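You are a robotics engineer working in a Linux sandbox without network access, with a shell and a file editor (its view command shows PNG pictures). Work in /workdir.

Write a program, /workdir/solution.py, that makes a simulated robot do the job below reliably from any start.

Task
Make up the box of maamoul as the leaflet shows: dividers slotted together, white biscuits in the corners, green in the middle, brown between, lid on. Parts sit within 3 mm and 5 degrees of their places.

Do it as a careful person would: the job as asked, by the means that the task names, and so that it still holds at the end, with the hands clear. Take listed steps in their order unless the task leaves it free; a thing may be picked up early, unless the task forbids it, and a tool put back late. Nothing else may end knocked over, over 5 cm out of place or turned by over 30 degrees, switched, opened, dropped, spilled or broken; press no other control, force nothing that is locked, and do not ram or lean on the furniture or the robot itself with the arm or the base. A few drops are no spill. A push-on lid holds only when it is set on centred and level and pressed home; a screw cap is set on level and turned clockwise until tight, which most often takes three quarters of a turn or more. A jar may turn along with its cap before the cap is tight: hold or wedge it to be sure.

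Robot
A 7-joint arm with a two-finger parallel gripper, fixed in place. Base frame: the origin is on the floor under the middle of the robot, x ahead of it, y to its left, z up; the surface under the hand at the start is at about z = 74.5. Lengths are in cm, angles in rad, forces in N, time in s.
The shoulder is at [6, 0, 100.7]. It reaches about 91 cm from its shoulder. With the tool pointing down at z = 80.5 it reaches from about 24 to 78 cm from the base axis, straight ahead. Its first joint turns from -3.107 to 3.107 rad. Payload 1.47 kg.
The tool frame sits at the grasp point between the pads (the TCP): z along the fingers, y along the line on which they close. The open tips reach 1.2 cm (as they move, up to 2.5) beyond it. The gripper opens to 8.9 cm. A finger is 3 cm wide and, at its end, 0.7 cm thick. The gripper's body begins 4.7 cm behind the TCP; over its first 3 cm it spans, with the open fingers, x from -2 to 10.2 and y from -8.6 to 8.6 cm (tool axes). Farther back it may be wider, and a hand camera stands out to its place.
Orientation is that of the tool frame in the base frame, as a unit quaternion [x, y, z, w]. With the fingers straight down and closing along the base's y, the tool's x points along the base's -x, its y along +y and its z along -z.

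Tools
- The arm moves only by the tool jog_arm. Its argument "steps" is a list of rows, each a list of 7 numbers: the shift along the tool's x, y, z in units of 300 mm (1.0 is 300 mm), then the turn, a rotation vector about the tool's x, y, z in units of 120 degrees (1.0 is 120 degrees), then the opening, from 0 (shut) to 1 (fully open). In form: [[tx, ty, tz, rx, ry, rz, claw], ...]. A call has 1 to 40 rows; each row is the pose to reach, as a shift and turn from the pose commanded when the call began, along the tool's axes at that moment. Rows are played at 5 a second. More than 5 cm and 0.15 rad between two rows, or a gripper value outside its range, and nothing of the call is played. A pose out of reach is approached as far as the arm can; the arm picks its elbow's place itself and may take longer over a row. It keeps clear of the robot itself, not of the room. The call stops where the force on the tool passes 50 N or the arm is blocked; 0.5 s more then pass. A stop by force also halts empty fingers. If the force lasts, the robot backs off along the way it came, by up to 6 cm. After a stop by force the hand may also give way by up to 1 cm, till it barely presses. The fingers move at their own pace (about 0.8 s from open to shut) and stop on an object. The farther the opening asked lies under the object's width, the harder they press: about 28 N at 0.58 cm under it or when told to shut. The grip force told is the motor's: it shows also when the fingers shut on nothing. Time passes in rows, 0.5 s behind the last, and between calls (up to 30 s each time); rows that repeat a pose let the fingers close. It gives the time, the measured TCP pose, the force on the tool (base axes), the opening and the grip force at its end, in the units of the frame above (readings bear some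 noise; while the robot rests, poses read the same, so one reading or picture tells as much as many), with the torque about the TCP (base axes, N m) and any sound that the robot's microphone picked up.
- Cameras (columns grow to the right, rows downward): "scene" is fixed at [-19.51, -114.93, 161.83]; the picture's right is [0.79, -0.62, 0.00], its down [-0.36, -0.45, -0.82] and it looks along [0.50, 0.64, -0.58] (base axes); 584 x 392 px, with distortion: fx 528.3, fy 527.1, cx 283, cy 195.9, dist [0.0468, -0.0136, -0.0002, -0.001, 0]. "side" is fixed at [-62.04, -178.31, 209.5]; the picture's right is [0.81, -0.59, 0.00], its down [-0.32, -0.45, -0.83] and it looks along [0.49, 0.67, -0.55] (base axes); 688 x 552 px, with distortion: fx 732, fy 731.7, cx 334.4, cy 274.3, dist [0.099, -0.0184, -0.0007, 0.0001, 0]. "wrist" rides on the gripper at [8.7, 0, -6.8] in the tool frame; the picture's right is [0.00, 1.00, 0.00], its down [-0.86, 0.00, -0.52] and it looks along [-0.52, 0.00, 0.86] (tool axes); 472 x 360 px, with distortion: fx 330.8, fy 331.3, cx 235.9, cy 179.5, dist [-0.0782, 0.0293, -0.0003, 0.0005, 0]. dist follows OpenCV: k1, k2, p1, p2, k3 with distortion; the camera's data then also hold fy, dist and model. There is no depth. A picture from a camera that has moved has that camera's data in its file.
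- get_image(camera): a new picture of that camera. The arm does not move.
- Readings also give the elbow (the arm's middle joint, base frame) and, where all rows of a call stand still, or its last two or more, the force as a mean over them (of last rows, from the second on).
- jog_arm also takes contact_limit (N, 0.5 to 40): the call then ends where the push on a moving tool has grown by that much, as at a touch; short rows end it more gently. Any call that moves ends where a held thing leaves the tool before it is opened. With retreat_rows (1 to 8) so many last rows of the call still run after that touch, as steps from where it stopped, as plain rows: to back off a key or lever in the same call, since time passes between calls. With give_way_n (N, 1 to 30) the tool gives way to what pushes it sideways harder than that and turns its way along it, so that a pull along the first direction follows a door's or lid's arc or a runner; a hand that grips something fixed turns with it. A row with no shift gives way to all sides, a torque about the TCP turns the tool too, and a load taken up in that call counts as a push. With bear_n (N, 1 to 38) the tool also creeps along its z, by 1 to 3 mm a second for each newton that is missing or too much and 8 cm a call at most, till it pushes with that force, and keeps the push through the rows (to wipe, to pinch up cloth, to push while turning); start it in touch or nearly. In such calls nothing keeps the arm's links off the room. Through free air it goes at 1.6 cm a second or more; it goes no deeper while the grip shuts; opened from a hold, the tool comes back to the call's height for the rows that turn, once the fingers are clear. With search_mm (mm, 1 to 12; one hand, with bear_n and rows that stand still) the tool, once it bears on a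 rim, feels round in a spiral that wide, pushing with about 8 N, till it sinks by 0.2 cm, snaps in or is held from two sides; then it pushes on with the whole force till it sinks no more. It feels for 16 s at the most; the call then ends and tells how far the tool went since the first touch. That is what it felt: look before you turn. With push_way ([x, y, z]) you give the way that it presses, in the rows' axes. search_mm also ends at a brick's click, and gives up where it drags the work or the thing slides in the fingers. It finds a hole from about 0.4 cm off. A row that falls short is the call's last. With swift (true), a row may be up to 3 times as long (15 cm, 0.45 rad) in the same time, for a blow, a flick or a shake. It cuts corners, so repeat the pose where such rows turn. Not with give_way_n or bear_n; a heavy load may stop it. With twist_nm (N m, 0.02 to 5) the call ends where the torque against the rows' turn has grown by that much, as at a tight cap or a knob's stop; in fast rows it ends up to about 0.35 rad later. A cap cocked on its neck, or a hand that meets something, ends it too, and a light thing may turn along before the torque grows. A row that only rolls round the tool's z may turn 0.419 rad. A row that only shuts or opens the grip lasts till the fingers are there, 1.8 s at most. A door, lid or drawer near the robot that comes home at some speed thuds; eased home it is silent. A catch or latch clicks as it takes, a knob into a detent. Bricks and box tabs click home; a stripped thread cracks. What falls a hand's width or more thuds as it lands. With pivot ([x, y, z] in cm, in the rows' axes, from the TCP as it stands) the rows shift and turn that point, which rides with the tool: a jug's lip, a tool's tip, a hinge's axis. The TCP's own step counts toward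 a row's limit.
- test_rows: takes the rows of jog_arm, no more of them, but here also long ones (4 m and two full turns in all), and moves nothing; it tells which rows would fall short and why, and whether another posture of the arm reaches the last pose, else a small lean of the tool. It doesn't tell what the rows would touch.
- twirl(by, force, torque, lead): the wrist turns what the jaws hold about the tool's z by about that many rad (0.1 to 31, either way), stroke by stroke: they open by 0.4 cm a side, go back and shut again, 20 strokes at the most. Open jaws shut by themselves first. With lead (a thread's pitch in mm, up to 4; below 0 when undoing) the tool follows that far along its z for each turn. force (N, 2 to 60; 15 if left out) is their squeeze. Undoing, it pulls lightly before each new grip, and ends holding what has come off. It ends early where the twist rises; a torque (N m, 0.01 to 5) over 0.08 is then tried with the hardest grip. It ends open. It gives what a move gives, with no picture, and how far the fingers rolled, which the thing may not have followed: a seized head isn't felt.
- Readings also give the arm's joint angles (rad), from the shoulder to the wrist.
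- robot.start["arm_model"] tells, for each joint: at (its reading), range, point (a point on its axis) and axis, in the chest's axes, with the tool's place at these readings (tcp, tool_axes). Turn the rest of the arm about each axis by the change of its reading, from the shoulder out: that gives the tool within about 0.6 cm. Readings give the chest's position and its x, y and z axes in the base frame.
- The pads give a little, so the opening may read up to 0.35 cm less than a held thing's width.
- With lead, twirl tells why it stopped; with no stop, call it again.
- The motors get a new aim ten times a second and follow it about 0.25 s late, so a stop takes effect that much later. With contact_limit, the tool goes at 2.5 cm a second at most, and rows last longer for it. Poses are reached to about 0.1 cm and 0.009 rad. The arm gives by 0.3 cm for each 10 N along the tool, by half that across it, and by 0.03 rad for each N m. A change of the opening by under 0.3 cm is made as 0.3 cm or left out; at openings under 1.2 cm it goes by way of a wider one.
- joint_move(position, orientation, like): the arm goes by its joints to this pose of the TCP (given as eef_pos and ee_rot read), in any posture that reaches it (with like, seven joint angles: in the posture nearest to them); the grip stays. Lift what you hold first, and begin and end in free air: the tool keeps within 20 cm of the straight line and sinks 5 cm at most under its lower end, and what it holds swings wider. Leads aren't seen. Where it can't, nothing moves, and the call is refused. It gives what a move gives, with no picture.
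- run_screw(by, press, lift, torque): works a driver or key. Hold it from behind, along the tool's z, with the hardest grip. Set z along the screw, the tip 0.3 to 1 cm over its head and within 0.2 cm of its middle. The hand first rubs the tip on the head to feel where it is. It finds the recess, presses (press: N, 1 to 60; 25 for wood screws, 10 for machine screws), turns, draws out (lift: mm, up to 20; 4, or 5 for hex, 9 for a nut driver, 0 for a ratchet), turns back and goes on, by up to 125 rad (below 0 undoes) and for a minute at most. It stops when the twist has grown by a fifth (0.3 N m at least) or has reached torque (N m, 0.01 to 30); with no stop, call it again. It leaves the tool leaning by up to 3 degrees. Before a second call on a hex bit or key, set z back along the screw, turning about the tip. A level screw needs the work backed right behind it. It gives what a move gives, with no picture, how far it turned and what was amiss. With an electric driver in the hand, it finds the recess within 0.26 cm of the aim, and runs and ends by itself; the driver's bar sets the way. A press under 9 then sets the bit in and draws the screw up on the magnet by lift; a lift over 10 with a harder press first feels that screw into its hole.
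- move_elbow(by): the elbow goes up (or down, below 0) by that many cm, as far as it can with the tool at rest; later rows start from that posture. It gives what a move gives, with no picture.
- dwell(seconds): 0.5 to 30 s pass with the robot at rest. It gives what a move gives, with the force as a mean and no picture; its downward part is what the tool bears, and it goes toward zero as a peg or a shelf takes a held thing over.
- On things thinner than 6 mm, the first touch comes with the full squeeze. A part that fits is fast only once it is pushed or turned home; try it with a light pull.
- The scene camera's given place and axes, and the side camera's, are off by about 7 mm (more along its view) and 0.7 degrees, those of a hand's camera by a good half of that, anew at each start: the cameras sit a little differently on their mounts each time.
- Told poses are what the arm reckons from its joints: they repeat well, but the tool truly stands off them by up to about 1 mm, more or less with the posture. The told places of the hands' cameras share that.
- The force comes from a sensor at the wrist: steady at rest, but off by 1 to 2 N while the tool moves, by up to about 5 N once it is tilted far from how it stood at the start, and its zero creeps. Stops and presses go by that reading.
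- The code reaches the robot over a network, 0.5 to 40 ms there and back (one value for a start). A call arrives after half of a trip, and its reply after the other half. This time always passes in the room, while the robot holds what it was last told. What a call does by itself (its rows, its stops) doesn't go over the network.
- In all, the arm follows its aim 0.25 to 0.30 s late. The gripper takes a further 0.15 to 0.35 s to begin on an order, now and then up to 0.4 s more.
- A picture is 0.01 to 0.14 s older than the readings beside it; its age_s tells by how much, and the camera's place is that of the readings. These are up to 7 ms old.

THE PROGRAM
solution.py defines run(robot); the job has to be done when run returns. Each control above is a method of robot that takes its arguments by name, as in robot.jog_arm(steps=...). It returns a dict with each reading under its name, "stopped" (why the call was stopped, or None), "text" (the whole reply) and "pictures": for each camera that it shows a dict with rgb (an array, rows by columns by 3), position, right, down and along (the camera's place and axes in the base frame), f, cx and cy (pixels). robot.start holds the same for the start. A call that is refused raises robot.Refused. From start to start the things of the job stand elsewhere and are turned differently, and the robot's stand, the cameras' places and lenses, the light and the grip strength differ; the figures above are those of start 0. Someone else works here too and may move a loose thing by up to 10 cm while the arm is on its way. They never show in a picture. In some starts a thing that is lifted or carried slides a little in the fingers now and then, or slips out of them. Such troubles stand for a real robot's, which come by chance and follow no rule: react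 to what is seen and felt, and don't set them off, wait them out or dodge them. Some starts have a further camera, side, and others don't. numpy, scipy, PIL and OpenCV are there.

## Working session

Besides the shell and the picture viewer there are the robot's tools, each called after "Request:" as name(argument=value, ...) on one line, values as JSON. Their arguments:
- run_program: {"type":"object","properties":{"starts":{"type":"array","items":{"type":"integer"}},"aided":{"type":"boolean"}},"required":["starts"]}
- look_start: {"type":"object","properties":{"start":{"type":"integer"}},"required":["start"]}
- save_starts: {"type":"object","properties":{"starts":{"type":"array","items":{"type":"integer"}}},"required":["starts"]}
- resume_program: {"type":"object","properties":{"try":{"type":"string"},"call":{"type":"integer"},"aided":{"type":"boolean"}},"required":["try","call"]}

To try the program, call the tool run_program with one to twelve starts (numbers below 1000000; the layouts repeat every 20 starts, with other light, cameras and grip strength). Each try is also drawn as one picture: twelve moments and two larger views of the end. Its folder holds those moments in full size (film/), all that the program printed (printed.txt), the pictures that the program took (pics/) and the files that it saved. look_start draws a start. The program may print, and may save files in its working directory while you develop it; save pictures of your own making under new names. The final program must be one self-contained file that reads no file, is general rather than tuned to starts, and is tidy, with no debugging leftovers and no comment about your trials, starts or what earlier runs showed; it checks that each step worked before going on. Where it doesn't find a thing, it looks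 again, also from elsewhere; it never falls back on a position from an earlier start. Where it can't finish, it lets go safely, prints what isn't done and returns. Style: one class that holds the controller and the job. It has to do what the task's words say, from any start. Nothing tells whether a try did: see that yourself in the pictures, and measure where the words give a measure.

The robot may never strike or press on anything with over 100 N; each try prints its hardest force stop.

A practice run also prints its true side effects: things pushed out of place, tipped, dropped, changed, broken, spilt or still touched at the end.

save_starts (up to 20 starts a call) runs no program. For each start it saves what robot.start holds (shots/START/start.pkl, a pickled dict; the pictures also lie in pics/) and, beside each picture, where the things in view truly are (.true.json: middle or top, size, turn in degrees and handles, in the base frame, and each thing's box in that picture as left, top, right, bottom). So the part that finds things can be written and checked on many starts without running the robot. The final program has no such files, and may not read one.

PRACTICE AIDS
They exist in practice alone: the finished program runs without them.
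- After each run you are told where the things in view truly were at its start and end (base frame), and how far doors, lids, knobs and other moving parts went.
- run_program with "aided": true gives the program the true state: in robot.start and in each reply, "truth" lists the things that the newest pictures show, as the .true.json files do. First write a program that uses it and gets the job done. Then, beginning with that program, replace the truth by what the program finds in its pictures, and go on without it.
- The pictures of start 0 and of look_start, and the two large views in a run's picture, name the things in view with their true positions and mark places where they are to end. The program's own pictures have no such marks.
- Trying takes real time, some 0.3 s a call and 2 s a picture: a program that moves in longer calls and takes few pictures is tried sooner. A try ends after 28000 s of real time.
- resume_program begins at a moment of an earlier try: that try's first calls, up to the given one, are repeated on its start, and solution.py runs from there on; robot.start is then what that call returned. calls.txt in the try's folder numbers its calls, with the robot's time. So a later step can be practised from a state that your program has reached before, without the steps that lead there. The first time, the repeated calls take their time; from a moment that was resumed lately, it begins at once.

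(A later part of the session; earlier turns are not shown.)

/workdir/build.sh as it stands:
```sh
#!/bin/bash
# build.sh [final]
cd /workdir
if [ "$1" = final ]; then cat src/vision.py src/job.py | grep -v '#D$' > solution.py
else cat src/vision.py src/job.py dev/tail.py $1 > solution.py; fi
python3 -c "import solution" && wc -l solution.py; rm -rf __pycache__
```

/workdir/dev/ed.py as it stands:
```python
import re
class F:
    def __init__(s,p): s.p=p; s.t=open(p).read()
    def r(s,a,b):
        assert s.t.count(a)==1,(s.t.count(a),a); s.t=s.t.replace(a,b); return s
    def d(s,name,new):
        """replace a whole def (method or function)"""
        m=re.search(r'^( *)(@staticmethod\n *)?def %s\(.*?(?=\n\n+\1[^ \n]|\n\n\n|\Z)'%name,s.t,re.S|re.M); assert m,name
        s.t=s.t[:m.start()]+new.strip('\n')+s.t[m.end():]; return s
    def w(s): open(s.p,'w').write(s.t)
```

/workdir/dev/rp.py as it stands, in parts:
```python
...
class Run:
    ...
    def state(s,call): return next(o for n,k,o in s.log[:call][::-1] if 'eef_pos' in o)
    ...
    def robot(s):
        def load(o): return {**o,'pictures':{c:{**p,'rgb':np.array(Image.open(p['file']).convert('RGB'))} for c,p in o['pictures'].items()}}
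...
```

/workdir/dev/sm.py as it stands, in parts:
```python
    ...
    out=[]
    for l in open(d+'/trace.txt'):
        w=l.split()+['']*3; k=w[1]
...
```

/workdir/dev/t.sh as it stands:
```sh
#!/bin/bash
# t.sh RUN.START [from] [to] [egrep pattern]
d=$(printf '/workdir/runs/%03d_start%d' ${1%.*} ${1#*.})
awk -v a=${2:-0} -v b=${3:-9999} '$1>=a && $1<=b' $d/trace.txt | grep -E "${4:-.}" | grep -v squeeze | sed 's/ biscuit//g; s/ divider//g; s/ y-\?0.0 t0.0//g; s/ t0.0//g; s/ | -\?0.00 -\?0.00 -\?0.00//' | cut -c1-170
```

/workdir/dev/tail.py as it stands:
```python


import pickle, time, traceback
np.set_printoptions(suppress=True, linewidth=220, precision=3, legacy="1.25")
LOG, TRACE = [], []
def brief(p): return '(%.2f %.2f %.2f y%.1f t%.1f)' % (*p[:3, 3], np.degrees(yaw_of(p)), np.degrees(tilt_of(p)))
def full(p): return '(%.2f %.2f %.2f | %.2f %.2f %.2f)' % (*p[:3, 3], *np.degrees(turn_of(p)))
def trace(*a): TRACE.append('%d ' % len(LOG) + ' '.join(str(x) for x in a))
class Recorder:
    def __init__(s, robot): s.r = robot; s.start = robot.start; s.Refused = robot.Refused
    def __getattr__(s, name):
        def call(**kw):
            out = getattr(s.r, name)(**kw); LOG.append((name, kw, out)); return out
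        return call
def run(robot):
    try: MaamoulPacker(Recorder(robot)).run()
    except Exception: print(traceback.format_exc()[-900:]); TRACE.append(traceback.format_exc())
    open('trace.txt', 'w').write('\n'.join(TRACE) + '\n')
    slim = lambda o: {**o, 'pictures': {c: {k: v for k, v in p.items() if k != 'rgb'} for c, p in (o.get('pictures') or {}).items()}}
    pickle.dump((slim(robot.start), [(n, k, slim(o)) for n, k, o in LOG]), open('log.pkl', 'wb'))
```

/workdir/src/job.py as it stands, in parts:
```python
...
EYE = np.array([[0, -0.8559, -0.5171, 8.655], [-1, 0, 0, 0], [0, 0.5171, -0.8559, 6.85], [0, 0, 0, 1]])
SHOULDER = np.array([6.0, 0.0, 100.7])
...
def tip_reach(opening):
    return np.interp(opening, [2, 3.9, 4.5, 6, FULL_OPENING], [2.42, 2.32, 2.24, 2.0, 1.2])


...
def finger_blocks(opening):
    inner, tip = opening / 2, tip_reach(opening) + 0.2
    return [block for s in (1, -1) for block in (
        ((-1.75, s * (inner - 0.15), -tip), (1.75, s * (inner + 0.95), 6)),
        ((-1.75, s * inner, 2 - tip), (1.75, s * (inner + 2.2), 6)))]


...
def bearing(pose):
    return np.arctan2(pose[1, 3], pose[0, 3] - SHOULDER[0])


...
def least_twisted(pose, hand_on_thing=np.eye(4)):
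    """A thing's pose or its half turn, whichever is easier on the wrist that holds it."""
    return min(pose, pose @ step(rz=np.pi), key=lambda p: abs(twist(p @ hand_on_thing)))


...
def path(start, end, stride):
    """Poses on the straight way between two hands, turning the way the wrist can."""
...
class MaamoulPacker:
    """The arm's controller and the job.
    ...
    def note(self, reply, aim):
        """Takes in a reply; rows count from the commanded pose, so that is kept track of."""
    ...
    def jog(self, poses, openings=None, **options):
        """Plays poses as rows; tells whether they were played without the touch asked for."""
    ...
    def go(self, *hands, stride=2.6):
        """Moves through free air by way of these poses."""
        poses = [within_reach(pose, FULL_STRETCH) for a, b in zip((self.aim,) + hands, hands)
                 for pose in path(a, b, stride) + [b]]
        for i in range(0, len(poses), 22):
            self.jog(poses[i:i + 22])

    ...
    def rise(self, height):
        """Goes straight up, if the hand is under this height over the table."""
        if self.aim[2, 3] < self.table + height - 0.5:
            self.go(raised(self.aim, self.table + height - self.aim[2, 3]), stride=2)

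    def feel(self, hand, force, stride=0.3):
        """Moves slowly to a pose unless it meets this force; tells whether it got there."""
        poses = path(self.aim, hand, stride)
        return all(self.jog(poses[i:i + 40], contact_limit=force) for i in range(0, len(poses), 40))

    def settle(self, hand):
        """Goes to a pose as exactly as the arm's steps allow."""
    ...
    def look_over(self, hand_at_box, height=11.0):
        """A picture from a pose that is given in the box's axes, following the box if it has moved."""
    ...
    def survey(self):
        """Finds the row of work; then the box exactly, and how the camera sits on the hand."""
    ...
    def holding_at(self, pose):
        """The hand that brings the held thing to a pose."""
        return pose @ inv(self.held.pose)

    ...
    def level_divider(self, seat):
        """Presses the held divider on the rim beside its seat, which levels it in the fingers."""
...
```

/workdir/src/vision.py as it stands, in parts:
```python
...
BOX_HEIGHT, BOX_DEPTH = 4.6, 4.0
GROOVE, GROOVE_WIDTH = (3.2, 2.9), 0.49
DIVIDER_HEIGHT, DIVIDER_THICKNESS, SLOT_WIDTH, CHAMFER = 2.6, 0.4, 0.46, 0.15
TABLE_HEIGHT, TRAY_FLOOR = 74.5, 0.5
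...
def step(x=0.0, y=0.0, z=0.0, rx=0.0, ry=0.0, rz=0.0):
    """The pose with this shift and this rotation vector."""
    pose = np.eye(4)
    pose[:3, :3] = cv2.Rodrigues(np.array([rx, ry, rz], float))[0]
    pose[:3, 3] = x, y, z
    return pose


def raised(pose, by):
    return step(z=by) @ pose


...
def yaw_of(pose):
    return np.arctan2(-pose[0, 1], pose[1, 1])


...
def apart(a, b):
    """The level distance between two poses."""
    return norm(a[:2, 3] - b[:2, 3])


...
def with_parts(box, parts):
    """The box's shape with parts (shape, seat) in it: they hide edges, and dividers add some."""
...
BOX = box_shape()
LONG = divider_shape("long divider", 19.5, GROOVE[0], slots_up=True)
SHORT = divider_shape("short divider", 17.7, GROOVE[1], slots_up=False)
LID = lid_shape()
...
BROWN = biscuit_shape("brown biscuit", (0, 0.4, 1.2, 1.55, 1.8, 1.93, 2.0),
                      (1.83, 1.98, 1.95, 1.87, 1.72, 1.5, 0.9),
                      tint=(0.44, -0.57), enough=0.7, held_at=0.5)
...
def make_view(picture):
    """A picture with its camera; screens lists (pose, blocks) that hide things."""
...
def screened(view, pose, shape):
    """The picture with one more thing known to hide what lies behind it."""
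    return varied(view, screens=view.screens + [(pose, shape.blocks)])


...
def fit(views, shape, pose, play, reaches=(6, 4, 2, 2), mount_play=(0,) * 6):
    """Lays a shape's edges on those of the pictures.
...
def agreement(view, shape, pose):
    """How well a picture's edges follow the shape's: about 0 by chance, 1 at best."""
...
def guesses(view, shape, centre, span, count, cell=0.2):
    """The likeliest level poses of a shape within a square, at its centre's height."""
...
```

```bash
cd /workdir && python3 - <<'E'
import pickle,numpy as np
for st in (119,120):
    s,log=pickle.load(open('runs/032_start%d/log.pkl'%st,'rb'))
    print('start',s['eef_pos'],s['ee_rot'],s['joint angles'],s['elbow'])
    for i,(n,k,o) in enumerate(log):
        t=o.get('stopped') or ''
        if t and 'as much as was asked' not in t and 'left the tool' not in t:
            print(st,i+1,n,{a:np.round(b,3).tolist() for a,b in k.items() if a!='steps'},len(k.get('steps',[]))); print('   ',o['text'].replace('\n',' | ')[:800]); 
            print('   next:',[(x[2].get('eef_pos'),x[2].get('joint angles'),x[2].get('elbow')) for x in log[i+1:i+5] if x[0]!='get_image'])
E
```

```text
start [32.91, 32.56, 106.57] [0.0, 1.0, 0.0, 0.0] [0.86, -0.194, 0.019, 1.965, 0.003, 1.37, -2.264] [5.6, -0.32, 130.5]
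119 1 joint_move {'position': [28.981, 27.786, 109.686], 'orientation': [0.904, 0.427, 0.0, 0.0], 'like': [0.882, -0.4, 0.0, 2.05, 0.0, 1.48, 0.0]} 0
    time: 1.9 | eef_pos: [30.71, 29.86, 106.94] | ee_rot: [0.304, 0.951, 0.049, 0.016] | force: [-0.4, -0.1, -0.8] | wrist_torque: [0.01, -0.04, 0.0] | opening: 8.88 | finger_force: 0.1 | joint angles: [0.873, -0.4, 0.002, 2.164, 0.007, 1.272, -1.651] | elbow: [1.79, -5.0, 129.71] | chest position: [0.03, 0.06, 100.72] | chest axes: [[1.0, 0.0001, -0.0002], [-0.0001, 1.0, -0.0004], [0.0002, 0.0004, 1.0]] | stops so far: 1, the hardest at 92 N | stopped: the force on the tool passed its limit at 92 N (the readings are from after the stop); the commanded pose is now the measured one
   next: [([47.79, -15.8, 100.36], [-0.037, -0.34, -0.319, 2.367, -0.086, 0.78, -0.218], [0.9, -1.51, 129.99]), ([39.75, -12.76, 109.7], [-0.347, -0.396, -0.012, 2.059, -0.005, 1.473, 0.003], [-0.09, 2.11, 129.81])]
start [24.15, 21.15, 99.81] [0.0, 1.0, 0.001, 0.001] [0.834, -0.7, 0.021, 2.55, 0.014, 1.29, -2.295] [-4.11, -10.9, 126.52]
120 1 joint_move {'position': [29.392, 27.275, 109.686], 'orientation': [0.908, 0.418, 0.0, 0.0], 'like': [0.863, -0.4, 0.0, 2.05, 0.0, 1.48, 0.0]} 0
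    time: 2.0 | eef_pos: [25.63, 22.88, 103.6] | ee_rot: [0.425, 0.905, 0.013, 0.004] | force: [-0.5, -1.0, 0.6] | wrist_torque: [0.1, -0.06, -0.01] | opening: 8.89 | finger_force: 0.0 | joint angles: [0.846, -0.637, 0.012, 2.41, 0.007, 1.342, -1.408] | elbow: [-2.82, -9.79, 127.4] | chest position: [-0.01, -0.02, 100.7] | chest axes: [[1.0, 0.0, 0.0001], [0.0, 1.0, 0.0003], [-0.0001, -0.0003, 1.0]] | stops so far: 1, the hardest at 64 N | stopped: the force on the tool passed its limit at 64 N (the readings are from after the stop); the commanded pose is now the measured one
   next: [([43.65, -18.93, 98.78], [-0.157, -0.435, -0.318, 2.501, -0.103, 0.709, -0.131], [-2.02, -0.4, 129.41]), ([45.7, -22.91, 98.37], [-0.246, -0.312, -0.267, 2.442, -0.154, 0.611, 0.117], [1.59, -0.29, 130.08])]
```

View /workdir/runs/032_start119/film.png

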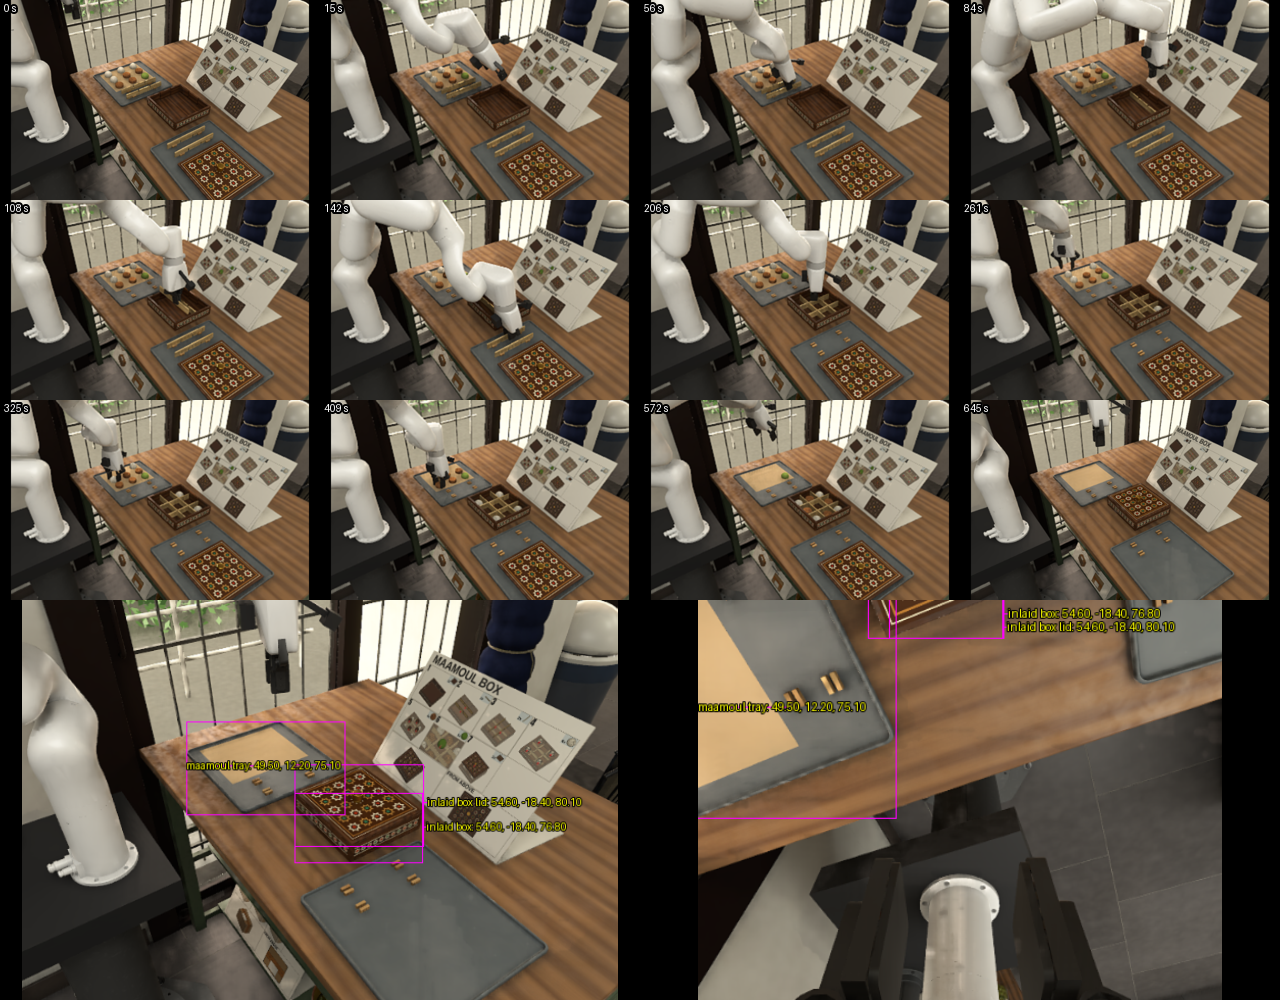

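```bash
cd /workdir; cat > dev/sp.py <<'E'
import pickle,glob,json,numpy as np,sys
for st in sorted(int(d.split('/')[1]) for d in glob.glob('shots/*/start.pkl')):
    if st<int(sys.argv[1]): continue
    s=pickle.load(open(f'shots/{st}/start.pkl','rb'))
    T={}
    for f in glob.glob(f'shots/{st}/pics/*.true.json'):
        j=json.load(open(f)); j=j if isinstance(j,list) else j.get('things',j)
        for t in j: T[t['name']]=t
    b=np.array(T['inlaid box']['centre']); 
    yaw=np.radians(T['maamoul tray']['yaw']+90) if 'maamoul tray' in T else 0
    R=np.array([[np.cos(yaw),np.sin(yaw)],[-np.sin(yaw),np.cos(yaw)]])
    door=[R@(np.array(t['centre'][:2])-s['eef_pos'][:2]) for n,t in T.items() if 'door' in n]
    print(st,np.round(s['eef_pos']).astype(int).tolist(),'q7 %.1f'%s['joint angles'][6],'row %d'%np.degrees(yaw),'hand-box',np.round(R@(s['eef_pos'][:2]-b[:2])).astype(int).tolist(),'door',[int(d[1]) for d in door])
E
python3 dev/sp.py 0; python3 - <<'E'
import pickle,numpy as np
s,log=pickle.load(open('/workdir/runs/032_start119/log.pkl','rb'))
print(len(log[2][1]['steps']), log[2][2]['text'].replace('\n',' | ')[-300:])
E
```

```text
0 [43, -16, 102] q7 2.7 row 1 hand-box [-4, 5] door []
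1 [21, 33, 100] q7 -2.0 row -2 hand-box [-34, 40] door []
2 [36, 39, 102] q7 -2.2 row 45 hand-box [1, 13] door []
3 [39, 4, 108] q7 -2.4 row 0 hand-box [-9, -2] door []
4 [24, 28, 109] q7 -2.1 row 43 hand-box [-18, 9] door []
5 [10, 43, 101] q7 -1.7 row 45 hand-box [-15, 41] door []
6 [45, 10, 105] q7 -2.4 row 0 hand-box [-9, -14] door []
7 [45, 10, 103] q7 -2.4 row 0 hand-box [-7, 11] door []
8 [45, -12, 108] q7 2.7 row 0 hand-box [-6, -4] door []
9 [4, 46, 105] q7 -1.5 row 45 hand-box [-24, 39] door []
10 [15, 39, 107] q7 -1.8 row 45 hand-box [-25, 25] door []
11 [42, 21, 105] q7 -2.5 row 0 hand-box [-9, -21] door []
12 [-2, 36, 106] q7 -1.4 row 46 hand-box [-31, 44] door []
13 [37, 31, 101] q7 -2.4 row 45 hand-box [-11, 12] door []
14 [43, 32, 100] q7 -2.4 row 0 hand-box [-9, 25] door []
15 [16, 43, 106] q7 -1.8 row 46 hand-box [-17, 37] door []
16 [25, 31, 110] q7 -2.1 row 0 hand-box [-25, 42] door [18]
17 [50, 2, 103] q7 -2.6 row 0 hand-box [-1, 23] door []
18 [40, 35, 104] q7 -2.3 row -2 hand-box [-9, 30] door []
19 [44, -15, 101] q7 2.7 row 0 hand-box [-11, 3] door []
20 [32, -26, 108] q7 2.4 row 0 hand-box [-16, -4] door []
21 [49, -22, 100] q7 2.7 row 0 hand-box [-4, -14] door []
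22 [14, 34, 109] q7 -1.8 row 45 hand-box [-19, 25] door []
23 [36, 37, 103] q7 -2.3 row 0 hand-box [-11, 31] door []
24 [-6, 46, 106] q7 -1.3 row 43 hand-box [-28, 43] door []
25 [9, 51, 106] q7 -1.6 row 0 hand-box [-41, 27] door [28]
26 [26, 27, 104] q7 -2.2 row 46 hand-box [-18, 22] door []
27 [41, 17, 99] q7 -2.5 row 0 hand-box [-12, 18] door []
28 [42, -22, 110] q7 2.6 row 0 hand-box [-9, -14] door []
29 [37, 12, 108] q7 -2.4 row 0 hand-box [-11, -24] door []
30 [43, 20, 107] q7 -2.5 row 0 hand-box [-7, -19] door []
31 [1, 52, 100] q7 -1.5 row 43 hand-box [-30, 41] door []
32 [-1, 32, 103] q7 -1.4 row 46 hand-box [-33, 40] door []
33 [2, 39, 102] q7 -1.5 row 45 hand-box [-30, 43] door []
34 [44, -13, 102] q7 2.7 row 0 hand-box [-7, -19] door []
35 [39, 1, 106] q7 -2.7 row 0 hand-box [-15, -28] door []
36 [46, 8, 109] q7 -2.4 row 0 hand-box [-4, 20] door []
37 [31, -30, 109] q7 2.3 row 0 hand-box [-20, -8] door []
38 [35, 30, 109] q7 -2.4 row -2 hand-box [-13, 24] door []
39 [37, 14, 105] q7 -2.4 row 0 hand-box [-18, 32] door []
22 gles: [-0.037, -0.34, -0.319, 2.367, -0.086, 0.78, -0.218] | elbow: [0.9, -1.51, 129.99] | joints allow a turn about the tool's z of: [3.491, -3.491] | chest position: [0.01, 0.01, 100.72] | chest axes: [[1.0, 0.0, -0.0001], [0.0, 1.0, 0.0], [0.0001, 0.0, 1.0]] | stops so far: 1, the hardest at 92 N
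```

```bash
cd /workdir && python3 - <<'E'
import sys; sys.argv=['x']
exec(open('dev/rp.py').read().split("if __name__")[0])
R=Run('32.119'); print([n[:4] for n,k,o in R.log[:8]])
p=MaamoulPacker(R.robot())
try: p.survey()
except Exception: print(traceback.format_exc()[-700:])
print(brief(p.hand), {k:brief(v) for k,v in p.homes.items()})
E
cat > dev/sc.py <<'E'
import sys,pickle,glob,json
exec(open('/workdir/src/vision.py').read()+open('/workdir/src/job.py').read())
from multiprocessing import Pool
def one(st):
    s=pickle.load(open(f'shots/{st}/start.pkl','rb')); T={}
    for f in glob.glob(f'shots/{st}/pics/*.true.json'):
        j=json.load(open(f)); j=j if isinstance(j,list) else j.get('things',j)
        for t in j: T[t['name']]=t
    scene=make_view(s['pictures']['scene'])
    def likeliest(shape): return guesses(scene, shape, np.array([50, 0, TABLE_HEIGHT + shape.stands]), 170, 12, 0.4)
    lid=likeliest(LID)[0]; box=max(likeliest(BOX), key=lambda p: 18 < apart(p, lid) < 60)
    return st,[round(float(norm(p[:2,3]-T[n]['centre'][:2]))) if n in T else -1 for p,n in ((lid,'inlaid box lid'),(box,'inlaid box'))]
print(Pool(4).map(one,sorted(int(d.split('/')[1]) for d in glob.glob('shots/*/start.pkl'))))
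E
python3 dev/sc.py
```

```text
['join', 'get_', 'jog_', 'join', 'get_', 'jog_', 'get_', 'jog_']
Traceback (most recent call last):
  File "<stdin>", line 5, in <module>
  File "<string>", line 823, in survey
  File "<string>", line 758, in find
  File "<string>", line 750, in views_for
  File "<string>", line 721, in look_from
  File "<string>", line 671, in travel
  File "<string>", line 666, in go
  File "<string>", line 658, in jog
RuntimeError: the arm does not reach there

(47.69 -15.79 100.37 y-5.4 t18.4) {'lid': '(44.60 -53.40 74.50 y-0.0 t0.0)', 'short divider': '(48.15 -39.86 74.50 y-0.0 t0.0)', 'box': '(53.00 -21.40 74.50 y-0.0 t0.0)', 'long divider': '(58.08 -2.06 74.50 y-0.0 t0.0)', 'brown biscuit': '(60.36 6.65 74.50 y-0.0 t0.0)'}
[(0, [3, 4]), (1, [1, 2]), (2, [2, 1]), (3, [2, 0]), (4, [3, 3]), (5, [1, 1]), (6, [2, 2]), (7, [3, 1]), (8, [2, 1]), (9, [0, 1]), (10, [1, 0]), (11, [4, 2]), (12, [0, 1]), (13, [1, 1]), (14, [2, 3]), (15, [1, 1]), (16, [1, 1]), (17, [0, 1]), (18, [1, 1]), (19, [2, 3]), (20, [2, 3]), (21, [1, 0]), (22, [1, 1]), (23, [2, 2]), (24, [1, 1]), (25, [0, 0]), (26, [2, 2]), (27, [1, 3]), (28, [2, 1]), (29, [2, 2]), (30, [1, 2]), (31, [1, 0]), (32, [1, 1]), (33, [2, 2]), (34, [1, 1]), (35, [2, 1]), (36, [1, 1]), (37, [2, 2]), (38, [0, 1]), (39, [1, 2])]
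```

```bash
cd /workdir && cat > dev/lag.py <<'E'
import sys,pickle,glob
exec(open('/workdir/src/vision.py').read())
def pose(o):
    p=step(*o['eef_pos']); p[:3,:3]=Rotation.from_quat(o['ee_rot']).as_matrix(); return p
for d in sorted(sum((glob.glob('runs/%03d_*'%int(r)) for r in sys.argv[1:]),[])):
    s,log=pickle.load(open(d+'/log.pkl','rb')); last=s; out=[]
    for i,(n,k,o) in enumerate(log):
        if n=='jog_arm' and not o['stopped']:
            r=np.array(k['steps'][-1]); want=pose(last)@step(*r[:3]*30,*r[3:6]*np.radians(120))
            out.append((round(float(norm((want-pose(o))[:3,3])),2),i+1,np.round(r[:6],2).tolist()))
        if 'eef_pos' in o: last=o
    out.sort(reverse=True); print(d,out[0],[x[:2] for x in out[1:4]],'max |row|',np.abs([x[2] for x in out]).max(0))
E
python3 dev/lag.py 32 30 27 18
```

```text
runs/018_start14 (0.2, 28, [0.14, 0.55, -0.11, 0.16, 0.0, -0.72]) [(0.2, 3), (0.18, 281), (0.18, 209)] max |row| [1.13 1.28 0.68 0.26 0.19 1.1 ]
runs/018_start15 (0.22, 99, [-1.08, 0.07, -0.25, 0.17, 0.14, -0.85]) [(0.21, 110), (0.2, 172), (0.19, 283)] max |row| [1.08 1.36 0.65 0.26 0.19 0.93]
runs/018_start16 (0.3, 185, [-0.97, -0.67, -0.19, 0.0, 0.0, 1.06]) [(0.23, 283), (0.18, 113), (0.18, 100)] max |row| [1.04 1.41 0.66 0.26 0.19 1.06]
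runs/018_start17 (0.24, 120, [0.03, 1.42, -0.19, -0.0, -0.0, 0.46]) [(0.19, 161), (0.17, 177), (0.17, 141)] max |row| [1.05 1.42 0.81 0.26 0.19 0.93]
runs/018_start18 (0.27, 250, [0.61, -1.13, -0.28, 0.1, 0.05, -0.28]) [(0.22, 147), (0.18, 175), (0.18, 135)] max |row| [1.46 1.39 0.81 0.26 0.19 1.09]
runs/018_start19 (0.29, 125, [-0.51, -1.1, -0.63, 0.12, 0.05, -0.34]) [(0.22, 163), (0.22, 92), (0.21, 259)] max |row| [1.14 1.3  0.63 0.26 0.19 0.93]
runs/018_start20 (0.31, 110, [-0.01, 0.0, 0.07, 0.0, -0.0, 0.0]) [(0.29, 111), (0.28, 82), (0.25, 83)] max |row| [1.24 1.35 0.64 0.26 0.19 1.1 ]
runs/018_start21 (0.26, 35, [0.02, -0.0, -0.08, 0.0, 0.0, -0.0]) [(0.25, 34), (0.24, 285), (0.24, 151)] max |row| [1.08 1.41 0.67 0.26 0.19 1.02]
runs/018_start22 (0.18, 284, [0.54, 0.93, -0.29, -0.07, 0.05, 0.2]) [(0.17, 173), (0.17, 165), (0.16, 230)] max |row| [1.28 1.28 0.66 0.26 0.19 1.09]
runs/018_start27 (0.21, 169, [-0.77, 1.07, -0.19, -0.0, 0.0, 0.07]) [(0.19, 112), (0.18, 303), (0.18, 178)] max |row| [0.93 1.34 0.81 0.26 0.19 1.1 ]
runs/018_start30 (0.67, 32, [-0.03, -0.0, 0.12, 0.0, -0.0, 0.0]) [(0.64, 34), (0.55, 52), (0.46, 54)] max |row| [1.11 1.31 0.65 0.27 0.19 0.98]
runs/018_start6 (0.59, 34, [0.04, 0.0, -0.16, 0.0, -0.0, 0.0]) [(0.59, 32), (0.49, 54), (0.49, 52)] max |row| [1.18 1.51 0.65 0.26 0.19 1.23]
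runs/027_start0 (0.98, 189, [0.0, 0.0, 0.0, -0.0, -0.0, 0.0]) [(0.97, 116), (0.69, 146), (0.68, 218)] max |row| [1.01 1.26 0.85 0.36 0.41 1.21]
runs/027_start10 (6.77, 857, [0.01, 0.09, 0.53, -0.06, -0.17, 1.11]) [(6.75, 862), (6.73, 847), (6.66, 867)] max |row| [1.43 1.31 0.6  0.33 0.44 1.19]
runs/027_start12 (0.59, 80, [-0.03, -0.0, 0.12, 0.0, -0.0, -0.0]) [(0.53, 82), (0.18, 3), (0.17, 87)] max |row| [0.63 1.56 0.52 0.26 0.19 1.23]
runs/027_start15 (0.87, 96, [0.0, -0.04, -0.08, -0.14, 0.0, -0.0]) [(0.59, 116), (0.56, 114), (0.48, 94)] max |row| [0.43 1.36 0.52 0.26 0.19 1.2 ]
runs/027_start3 (0.16, 9, [-0.21, -0.03, 0.34, -0.0, -0.0, -0.19]) [(0.15, 70), (0.15, 49), (0.13, 72)] max |row| [0.39 0.42 0.89 0.26 0.19 0.93]
runs/027_start7 (0.7, 103, [-0.0, -0.07, -0.08, -0.24, -0.0, 0.0]) [(0.59, 48), (0.56, 102), (0.38, 98)] max |row| [0.56 0.77 0.9  0.26 0.19 1.1 ]
runs/030_start12 (0.66, 61, [-0.0, 0.01, 0.0, 0.04, 0.0, -0.0]) [(0.62, 213), (0.61, 302), (0.56, 77)] max |row| [1.09 1.56 0.72 0.26 0.25 1.1 ]
runs/030_start15 (0.89, 78, [-0.0, -0.06, -0.08, -0.24, 0.0, 0.0]) [(0.68, 215), (0.67, 287), (0.58, 171)] max |row| [0.91 1.36 0.65 0.26 0.21 1.2 ]
runs/030_start3 (0.78, 291, [-0.0, -0.01, 0.01, -0.04, 0.0, 0.0]) [(0.59, 216), (0.59, 62), (0.49, 131)] max |row| [1.49 1.27 0.65 0.26 0.22 1.21]
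runs/030_start7 (0.63, 150, [-0.0, -0.01, 0.0, -0.05, 0.0, -0.0]) [(0.53, 230), (0.42, 229), (0.4, 151)] max |row| [1.2  1.24 0.65 0.26 0.21 1.19]
runs/032_start119 (3.16, 3, [-1.39, -0.84, 0.18, -0.19, -0.0, 1.2]) [(0.22, 179), (0.19, 162), (0.19, 146)] max |row| [1.39 1.36 0.66 0.26 0.19 1.2 ]
runs/032_start120 (0.75, 3, [-1.46, -0.41, 0.15, -0.21, 0.06, 1.19]) [(0.23, 277), (0.22, 337), (0.18, 42)] max |row| [1.46 1.28 0.64 0.26 0.19 1.19]
```

```bash
cd /workdir && python3 - <<'E'
import sys; sys.path.insert(0,'dev')
from ed import F
f=F('src/job.py')
f.r('''    def rest(self):
''','''    def swing_to(self, place):
        """Turns the whole arm toward a place, feeling its way, since a wall may be close by."""
        poses = [step(*SHOULDER, rz=turn) @ step(*-SHOULDER) @ self.aim
                 for turn in np.linspace(0, bearing(place) - bearing(self.aim), 25)]
        if not self.jog(poses, contact_limit=8):
            raise RuntimeError("the way to the work is not free")

    def rest(self):
''')
f.r('''        self.note(reply, hand)
''','''        self.note(reply, hand)
        if reply["stopped"]:
            raise RuntimeError(reply["stopped"])
''')
f.r('''    def survey(self):
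        """Finds the row of work; then the box exactly, and how the camera sits on the hand."""
        self.mount = np.eye(4)
        self.rest()
        scene =''','''    def find_row(self):
        """Finds roughly where things belong, from the box and the lid in the scene camera's picture."""
        scene =''')
f.r('''(LONG, box, 20), (BROWN, box, 29))}
''','''(LONG, box, 20), (BROWN, box, 29))}

    def survey(self):
        """Finds the row of work; then the box exactly, and how the camera sits on the hand."""
        self.mount = np.eye(4)
        self.rise(20)
        self.find_row()
        self.swing_to(self.homes[BOX.name])
        self.rest()
''')
f.w()
E
ls runs/031_start119/pics | head -8; cat > dev/rj.py <<'E'
"""replay from the pictures alone (final builds)"""
import sys,json; _a=sys.argv; sys.argv=['x']
exec(open('/workdir/dev/rp.py').read().split("if __name__")[0]); sys.argv=_a
def views_of(name):
    d='/workdir/runs/%03d_start%d'%tuple(map(int,name.split('.')))
    fs=sorted(glob.glob(d+'/pics/*.png'),key=lambda f:int(os.path.basename(f).split('_')[0]))
    calls=[int(l.split()[0]) for l in open(d+'/calls.txt') if 'get_image' in l]
    V={}
    for c,f in zip(calls,fs[-len(calls):]):
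        if 'wrist' in f:
            v=make_view({**json.load(open(f[:-3]+'json')),'rgb':np.array(Image.open(f).convert('RGB'))}); v.hand=v.camera@inv(EYE); v.screens=[(v.hand,finger_blocks(8.9))]; V[c]=v
    return V
E
cat > dev/a1.py <<'E'
exec(open('/workdir/dev/rj.py').read())
V=views_of('31.119'); box=step(54.44,-18.24,79.5,rz=np.radians(-91.4))
box,mount=fit([V[c] for c in range(9,20,2)],BOX,box,(2,2,2,0,0,.1),(14,10,7,5,3,2,2),(1,1,1,.02,.02,.02))
print(brief(box),full(mount)); z=box[2,3]
top=DIVIDER_HEIGHT-BOX_DEPTH
parts=[(LONG,step(y=s*GROOVE[1],z=top)) for s in (1,-1)]+[(SHORT,step(x=s*GROOVE[0],z=top,rz=np.pi/2)) for s in (1,-1)]
for v in V.values(): v.camera=v.camera@mount
tips=step(z=-1.6,ry=-.22); tips[0,3]=SHORT.end-.8-(tips@step(z=tip_reach(0))@EYE@mount)[0,3]; held=inv(tips@step(z=tip_reach(0)))
E_={}
for c in (67,78,86,94,103,111,119,129,140,148,156,164,172,180,213,221,230,238,246,254,266):
    v=V[c]; n=2 if c<129 else 3; sh=with_parts(BOX,parts[:n]); h=None
    if c not in (67,129,266):
        v.screens=[(v.hand,finger_blocks(.4))]; h,_=fit([v],SHORT,v.hand@held,(1,.1,0,0,0,.01),(12,8,5,3,2)); w=screened(v,h,SHORT)
    else: w=v
    box,_=fit([w],sh,step(*box[:2,3],z,rz=yaw_of(box)),(.5,.5,.03,0,0,.05)); E_[c]=(sh,box,h,w)
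    print(c,'%.2f %.2f %.2f y%.2f'%(*box[:3,3],np.degrees(yaw_of(box))),round(agreement(w,sh,box),2), '' if h is None else full(inv(box@parts[n][1])@h)+' inhand '+full(inv(v.hand@held)@h)[:12]+full(inv(v.hand@held)@h)[-7:])
E
python3 dev/a1.py; bash dev/t.sh 32.119 60 112 'box'
```

```text
000_scene.json
000_scene.png
000_side.json
000_side.png
000_wrist.json
000_wrist.png
002_scene.json
002_scene.png
(54.42 -18.35 79.16 y-91.7 t0.0) (-0.05 -0.28 1.04 | -0.24 0.25 0.29)
67 54.51 -18.41 79.16 y-91.66 0.83 
78 54.49 -18.38 79.14 y-91.67 0.88 (0.13 -0.03 5.30 | 0.25 0.01 0.10) inhand (0.05 0.02 0 -0.08)
86 54.55 -18.40 79.15 y-91.56 0.87 (-0.00 -0.01 5.21 | 0.35 0.42 0.07) inhand (0.04 0.02 0 -0.09)
94 54.67 -18.46 79.15 y-91.36 0.88 (0.12 -0.03 5.14 | 0.34 0.37 -0.09) inhand (0.04 0.01 0 -0.08)
103 54.74 -18.37 79.15 y-91.34 0.87 (0.03 -0.12 5.12 | 0.60 0.61 0.08) inhand (0.03 0.01 -0 0.01)
111 54.77 -18.41 79.15 y-91.24 0.87 (0.05 0.05 5.12 | 0.96 1.08 0.05) inhand (0.02 0.01 00 0.08)
119 54.83 -18.38 79.16 y-90.93 0.84 (0.01 0.04 5.08 | 0.90 1.90 -0.40) inhand (0.00 0.01 00 0.03)
129 54.83 -18.41 79.18 y-91.07 0.7 
140 54.89 -18.45 79.21 y-91.07 0.78 (-0.20 0.04 5.36 | 0.11 0.18 -0.19) inhand (-0.22 0.02  -0.07)
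148 54.97 -18.45 79.20 y-91.11 0.81 (0.05 0.03 5.26 | 0.13 0.77 0.29) inhand (-0.09 0.02  -0.09)
156 55.10 -18.48 79.19 y-90.96 0.8 (-0.06 0.03 5.23 | 0.22 0.97 0.07) inhand (-0.10 0.01  -0.07)
164 55.24 -18.46 79.20 y-91.13 0.81 (-0.05 -0.06 5.22 | 0.24 1.13 0.35) inhand (-0.11 0.02  -0.06)
172 55.24 -18.47 79.17 y-91.16 0.81 (0.18 -0.05 5.15 | 0.23 0.92 0.50) inhand (-0.11 0.01  -0.05)
180 55.25 -18.44 79.17 y-91.18 0.8 (0.19 -0.07 5.18 | 0.18 0.95 0.06) inhand (-0.11 0.01  -0.06)
213 55.35 -18.47 79.18 y-91.36 0.81 (-0.17 0.10 5.16 | 0.18 0.25 -0.37) inhand (-0.22 0.02  -0.08)
221 55.23 -18.44 79.19 y-91.32 0.8 (0.33 -0.04 5.23 | -0.09 1.02 0.06) inhand (-0.08 0.02  -0.09)
230 55.36 -18.43 79.20 y-91.34 0.78 (-0.02 0.02 5.21 | 0.30 1.04 0.14) inhand (-0.09 0.01  -0.05)
238 55.36 -18.42 79.18 y-91.46 0.81 (0.26 0.03 5.11 | 0.33 1.35 0.33) inhand (-0.10 0.01  -0.05)
246 55.41 -18.42 79.19 y-91.46 0.8 (0.06 0.07 5.15 | 0.77 1.43 -0.03) inhand (-0.09 0.01  -0.03)
254 55.46 -18.39 79.18 y-91.28 0.81 (0.17 0.07 5.11 | 0.71 1.39 -0.17) inhand (0.00 0.01 00 0.03)
266 55.54 -18.45 79.16 y-91.42 0.71 
66 box (54.45 -18.40 79.16 y-91.4) 0.79
77 box (54.49 -18.42 79.18 y-91.4) 0.82
87 box (54.54 -18.41 79.16 y-91.3) 0.76
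98 box (54.52 -18.43 79.15 y-91.3) 0.85
110 box (54.53 -18.42 79.16 y-91.2) 0.75
```

```bash
cd /workdir && cat > solution.py <<'E'
import numpy as np
def run(robot):
    s = robot.start
    print(s["eef_pos"], s["ee_rot"], s["force"], s["wrist_torque"], s["stopped"])
    o = robot.get_image(camera="wrist")
    print([(t["name"][:7], t["centre"], t["yaw"], t["tilt"]) for t in o["truth"] if "divider" in t["name"] or t["name"] == "inlaid box"])
    for i in range(3):
        s = robot.jog_arm(steps=[[-0.22*d/30, 0, d/30, 0, 0, 0, 0] for d in (0.2, 0.4)], contact_limit=12)
        print(s["eef_pos"], s["force"], s["wrist_torque"], (s["stopped"] or "")[:30])
    robot.get_image(camera="wrist")
E
```

```text
(no output)
```

Request:
resume_program(try="031_start119", call=80, aided=true)

```text
start 119: the program ran to its end; ended at 156 s after 5 calls; force stops 1, the hardest at 92 N; side effects: sweets short0 is still touched; picture: runs/033_start119/film.png
truly, at the start (base frame, cm): inlaid box middle [54.5, -18.3, 76.8], turned -92.0 degrees; long divider middle [49.5, 5.2, 76.3], turned 0.0 degrees; short divider middle [45.6, -34.4, 76.3], turned -3.0 degrees; long divider middle [49.5, 0.4, 76.3], turned 0.0 degrees; short divider middle [45.4, -39.0, 76.3], turned -3.0 degrees; walnut maamoul middle [42.0, 23.4, 76.3], turned -90.0 degrees; walnut maamoul middle [42.0, 17.4, 76.3], turned -53.0 degrees; walnut maamoul middle [49.5, 23.4, 76.3], turned -16.0 degrees; walnut maamoul middle [57.0, 23.4, 76.3], turned 21.0 degrees; date maamoul middle [42.0, 11.4, 76.0], turned -90.0 degrees; date maamoul middle [49.5, 17.4, 76.0], turned -53.0 degrees; date maamoul middle [49.5, 11.4, 76.0], turned -16.0 degrees; date maamoul middle [57.0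, 17.4, 76.0], turned 21.0 degrees; pistachio maamoul middle [57.0, 11.4, 76.1], turned -90.0 degrees; inlaid box lid middle [44.9, -51.6, 76.6], turned -3.0 degrees; balcony door left sash middle [63.9, 44.1, 110.7], slid to 0.0 (shut 0.0, open 60.0)
truly, at the end (base frame, cm): inlaid box middle [54.7, -18.5, 76.8], turned -91.0 degrees; long divider middle [51.8, -18.4, 76.4], turned -91.0 degrees; short divider middle [54.6, -21.7, 79.2], turned -1.0 degrees; long divider middle [57.6, -18.5, 76.4], turned -91.0 degrees; short divider middle [45.4, -39.0, 76.3], turned -3.0 degrees; walnut maamoul middle [42.0, 23.4, 76.3], turned -90.0 degrees; walnut maamoul middle [42.0, 17.4, 76.3], turned -53.0 degrees; walnut maamoul middle [49.5, 23.4, 76.3], turned -16.0 degrees; walnut maamoul middle [57.0, 23.4, 76.3], turned 21.0 degrees; date maamoul middle [42.0, 11.4, 76.0], turned -90.0 degrees; date maamoul middle [49.5, 17.4, 76.0], turned -53.0 degrees; date maamoul middle [49.5, 11.4, 76.0], turned -16.0 degrees; date maamoul middle [57.0, 17.4, 76.0], turned 21.0 degrees; pistachio maamoul middle [57.0, 11.4, 76.1], turned -90.0 degrees; inlaid box lid middle [44.9, -51.6, 76.6], turned -3.0 degrees; maamoul box leaflet middle [79.6, -25.3, 87.8], turned -96.0 degrees
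truly, parts that move: balcony door left sash slides from 0 (shut) to 600 (open) mm: 0 at the start, 0 to 0 on the way, 0 at the end
[55.65, -21.65, 81.92] [0.993, -0.012, 0.116, 0.001] [-2.3, 0.3, 4.8] [0.02, -0.27, 0.05] None
[('inlaid ', [54.6, -18.4, 76.8], -92.0, 0), ('long di', [51.7, -18.3, 76.4], -92.0, 0), ('short d', [54.6, -21.6, 79.7], -1.0, 4), ('long di', [57.5, -18.5, 76.4], -92.0, 0), ('short d', [45.4, -39.0, 76.3], -3.0, 0)]
[55.63, -21.69, 81.45] [-6.5, 1.4, 12.1] [0.04, -0.29, 0.09] 
[55.66, -21.71, 81.45] [-4.5, 1.4, 11.3] [0.05, -0.11, 0.07] 
[55.67, -21.72, 81.43] [-8.3, 3.1, 18.3] [0.09, -0.07, 0.08]
```

```bash
cd /workdir && cp solution.py dev/probe.py; cp keep/solution_031.py solution.py; ls runs | tail -1; ls runs/$(ls runs | tail -1)/pics | tail -6
```

```text
033_start119
104_wrist.json
104_wrist.png
108_wrist.json
108_wrist.png
```

```bash
cd /workdir; grep -c 'ON THE RIM' runs/01[578]_*/trace.txt runs/030*/trace.txt | sed 's#runs/##;s#/trace.txt##' | tr '\n' ' '; cat > dev/x12.py <<'E'

_pack, _slot = MaamoulPacker.pack, MaamoulPacker.slot_in
def pack(self, shape, seat, **k):
    if shape.thin: _pack(self, shape, seat, **k)
def slot_in(self, seat0):
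    n = len(self.packed)
    seat = inv(self.box) @ least_twisted(self.box @ seat0)
    for b in [] if n in (0, 2) else [(0, 0, 0), (.15, 0, 0), (-.15, 0, 0), (0, .13, 0), (0, -.13, 0), (.25, 0, 0), (-.25, 0, 0), (.1, .08, .008)]:
        for sway in (0, .16):
            self.look_over(self.holding_at(raised(seat, BOX_DEPTH + 1.2)), 9.5)
            mouth = self.box @ seat @ step(b[0], b[1], BOX_DEPTH, rz=b[2])
            self.settle(self.holding_at(raised(mouth, 1)))
            free = self.state["force"][2]; ok = True
            if sway:
                ok = self.jog([self.holding_at(mouth @ step(sway * np.cos(k), 0.8 * sway * np.sin(k), z))
                               for k, z in enumerate(np.r_[0.6, np.linspace(0.2, -0.4, 38)])], contact_limit=10)
            ok = ok and self.feel(self.holding_at(raised(mouth, -1)), 10, stride=0.2) and self.state["force"][2] < free + 2
            f, t = self.state["force"], self.state["wrist_torque"]
            tilt = [x["tilt"] for x in self.robot.get_image(camera="wrist")["truth"] if "divider" in x["name"] and x["centre"][2] > 78]
            trace("TEST", n, b, sway, ok, f, t, tilt)
            self.go(raised(self.aim, 2.5), stride=0.6)
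            if not ok or any(tilt): self.level_divider(seat)
    _slot(self, seat0)
MaamoulPacker.pack, MaamoulPacker.slot_in = pack, slot_in
E
./build.sh dev/x12.py
```

```text
015_start2:0 015_start3:0 015_start4:0 015_start5:0 017_start11:1 017_start12:0 017_start13:0 017_start6:0 017_start8:1 017_start9:0 018_start14:0 018_start15:0 018_start16:0 018_start17:1 018_start18:0 018_start19:1 018_start20:3 018_start21:1 018_start22:0 018_start27:0 018_start30:0 018_start6:0 030_start12:0 030_start15:0 030_start3:0 030_start7:1 1371 solution.py
```

Request:
run_program(starts=[119,120], aided=true)

```text
start 119: the program ran to its end; ended at 1123 s after 568 calls; force stops 0; side effects: none; picture: runs/034_start119/film.png
truly, at the start (base frame, cm): inlaid box middle [54.5, -18.3, 76.8], turned -92.0 degrees; long divider middle [49.5, 5.2, 76.3], turned 0.0 degrees; short divider middle [45.6, -34.4, 76.3], turned -3.0 degrees; long divider middle [49.5, 0.4, 76.3], turned 0.0 degrees; short divider middle [45.4, -39.0, 76.3], turned -3.0 degrees; walnut maamoul middle [42.0, 23.4, 76.3], turned -90.0 degrees; walnut maamoul middle [42.0, 17.4, 76.3], turned -53.0 degrees; walnut maamoul middle [49.5, 23.4, 76.3], turned -16.0 degrees; walnut maamoul middle [57.0, 23.4, 76.3], turned 21.0 degrees; date maamoul middle [42.0, 11.4, 76.0], turned -90.0 degrees; date maamoul middle [49.5, 17.4, 76.0], turned -53.0 degrees; date maamoul middle [49.5, 11.4, 76.0], turned -16.0 degrees; date maamoul middle [57.0, 17.4, 76.0], turned 21.0 degrees; pistachio maamoul middle [57.0, 11.4, 76.1], turned -90.0 degrees; inlaid box lid middle [44.9, -51.6, 76.6], turned -3.0 degrees; balcony door left sash middle [63.9, 44.1, 110.7], slid to 0.0 (shut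 0.0, open 60.0)
truly, at the end (base frame, cm): inlaid box middle [55.0, -17.8, 76.8], turned -89.0 degrees; long divider middle [52.1, -17.7, 76.4], turned -90.0 degrees; short divider middle [55.0, -21.0, 76.4], turned 1.0 degrees; long divider middle [57.9, -17.7, 76.4], turned -89.0 degrees; short divider middle [45.3, -38.9, 76.3], turned -3.0 degrees; walnut maamoul middle [42.0, 23.4, 76.3], turned -90.0 degrees; walnut maamoul middle [42.0, 17.4, 76.3], turned -53.0 degrees; walnut maamoul middle [49.5, 23.4, 76.3], turned -16.0 degrees; walnut maamoul middle [57.0, 23.4, 76.3], turned 21.0 degrees; date maamoul middle [42.0, 11.4, 76.0], turned -90.0 degrees; date maamoul middle [49.5, 17.4, 76.0], turned -53.0 degrees; date maamoul middle [49.5, 11.4, 76.0], turned -16.0 degrees; date maamoul middle [57.0, 17.4, 76.0], turned 21.0 degrees; pistachio maamoul middle [57.0, 11.4, 76.1], turned -90.0 degrees; inlaid box lid middle [44.9, -51.6, 76.6], turned -3.0 degrees; divider tray middle [45.1, -46.6, 75.1], turned -93.0 degrees
truly, parts that move: balcony door left sash slides from 0 (shut) to 600 (open) mm: 0 at the start, 0 to 0 on the way, 0 at the end
Trouble with a short divider: the divider does not enter its grooves
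Trouble with a short divider: the short divider is not where it was
Trouble with a short divider: the short divider is not where it was
Trouble with a short divider: the fingers missed the fallen divider's edges
Trouble with a short divider: the short divider is not where it was
Trouble with a short divider: the short divider is not where it was
Trouble with a short divider: the short divider is not where it was
Stopped: a short divider could not be put in its place. Not in place: short divider, white biscuit, white biscuit, white biscuit, white biscuit, brown biscuit, brown biscuit, brown biscuit, brown biscuit, green biscuit, lid.

start 120: the program ran to its end; ended at 870 s after 460 calls; force stops 0; side effects: none; picture: runs/034_start120/film.png
truly, at the start (base frame, cm): inlaid box middle [47.3, -21.8, 76.8], turned -90.0 degrees; long divider middle [48.4, 0.3, 76.3], turned 1.0 degrees; short divider middle [47.1, -41.5, 76.3], turned -8.0 degrees; long divider middle [48.5, -4.5, 76.3], turned 1.0 degrees; short divider middle [46.5, -46.0, 76.3], turned -8.0 degrees; walnut maamoul middle [40.6, 18.4, 76.3], turned -89.0 degrees; walnut maamoul middle [40.7, 12.4, 76.3], turned -52.0 degrees; walnut maamoul middle [48.1, 18.5, 76.3], turned -15.0 degrees; walnut maamoul middle [55.6, 18.6, 76.3], turned 22.0 degrees; date maamoul middle [40.8, 6.4, 76.0], turned -89.0 degrees; date maamoul middle [48.2, 12.5, 76.0], turned -52.0 degrees; date maamoul middle [47.0, 5.3, 76.0], turned -123.0 degrees; date maamoul middle [55.7, 12.6, 76.0], turned 22.0 degrees; pistachio maamoul middle [56.7, 4.8, 76.1], turned -99.0 degrees; inlaid box lid middle [44.8, -58.5, 76.6], turned -8.0 degrees; maamoul tray middle [48.3, 7.3, 75.1], turned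 -89.0 degrees
truly, at the end (base frame, cm): inlaid box middle [46.7, -22.1, 76.8], turned -87.0 degrees; long divider middle [43.7, -22.3, 76.4], turned -87.0 degrees; short divider middle [46.8, -25.3, 76.4], turned 3.0 degrees; long divider middle [49.5, -22.0, 76.4], turned -87.0 degrees; short divider middle [46.5, -18.9, 76.4], turned 3.0 degrees; walnut maamoul middle [40.6, 18.4, 76.3], turned -89.0 degrees; walnut maamoul middle [40.7, 12.4, 76.3], turned -52.0 degrees; walnut maamoul middle [48.1, 18.6, 76.3], turned -15.0 degrees; walnut maamoul middle [55.6, 18.7, 76.3], turned 22.0 degrees; date maamoul middle [40.8, 6.4, 76.0], turned -89.0 degrees; date maamoul middle [48.2, 12.6, 76.0], turned -52.0 degrees; date maamoul middle [47.0, 5.3, 76.0], turned -123.0 degrees; date maamoul middle [55.7, 12.7, 76.0], turned 22.0 degrees; pistachio maamoul middle [56.7, 4.9, 76.1], turned -99.0 degrees; inlaid box lid middle [44.8, -58.5, 76.6], turned -8.0 degrees; maamoul tray middle [48.3, 7.3, 75.1], turned -89.0 degrees
Trouble with a long divider: stopped in row 4: the held thing left the tool
The box is made up.
```

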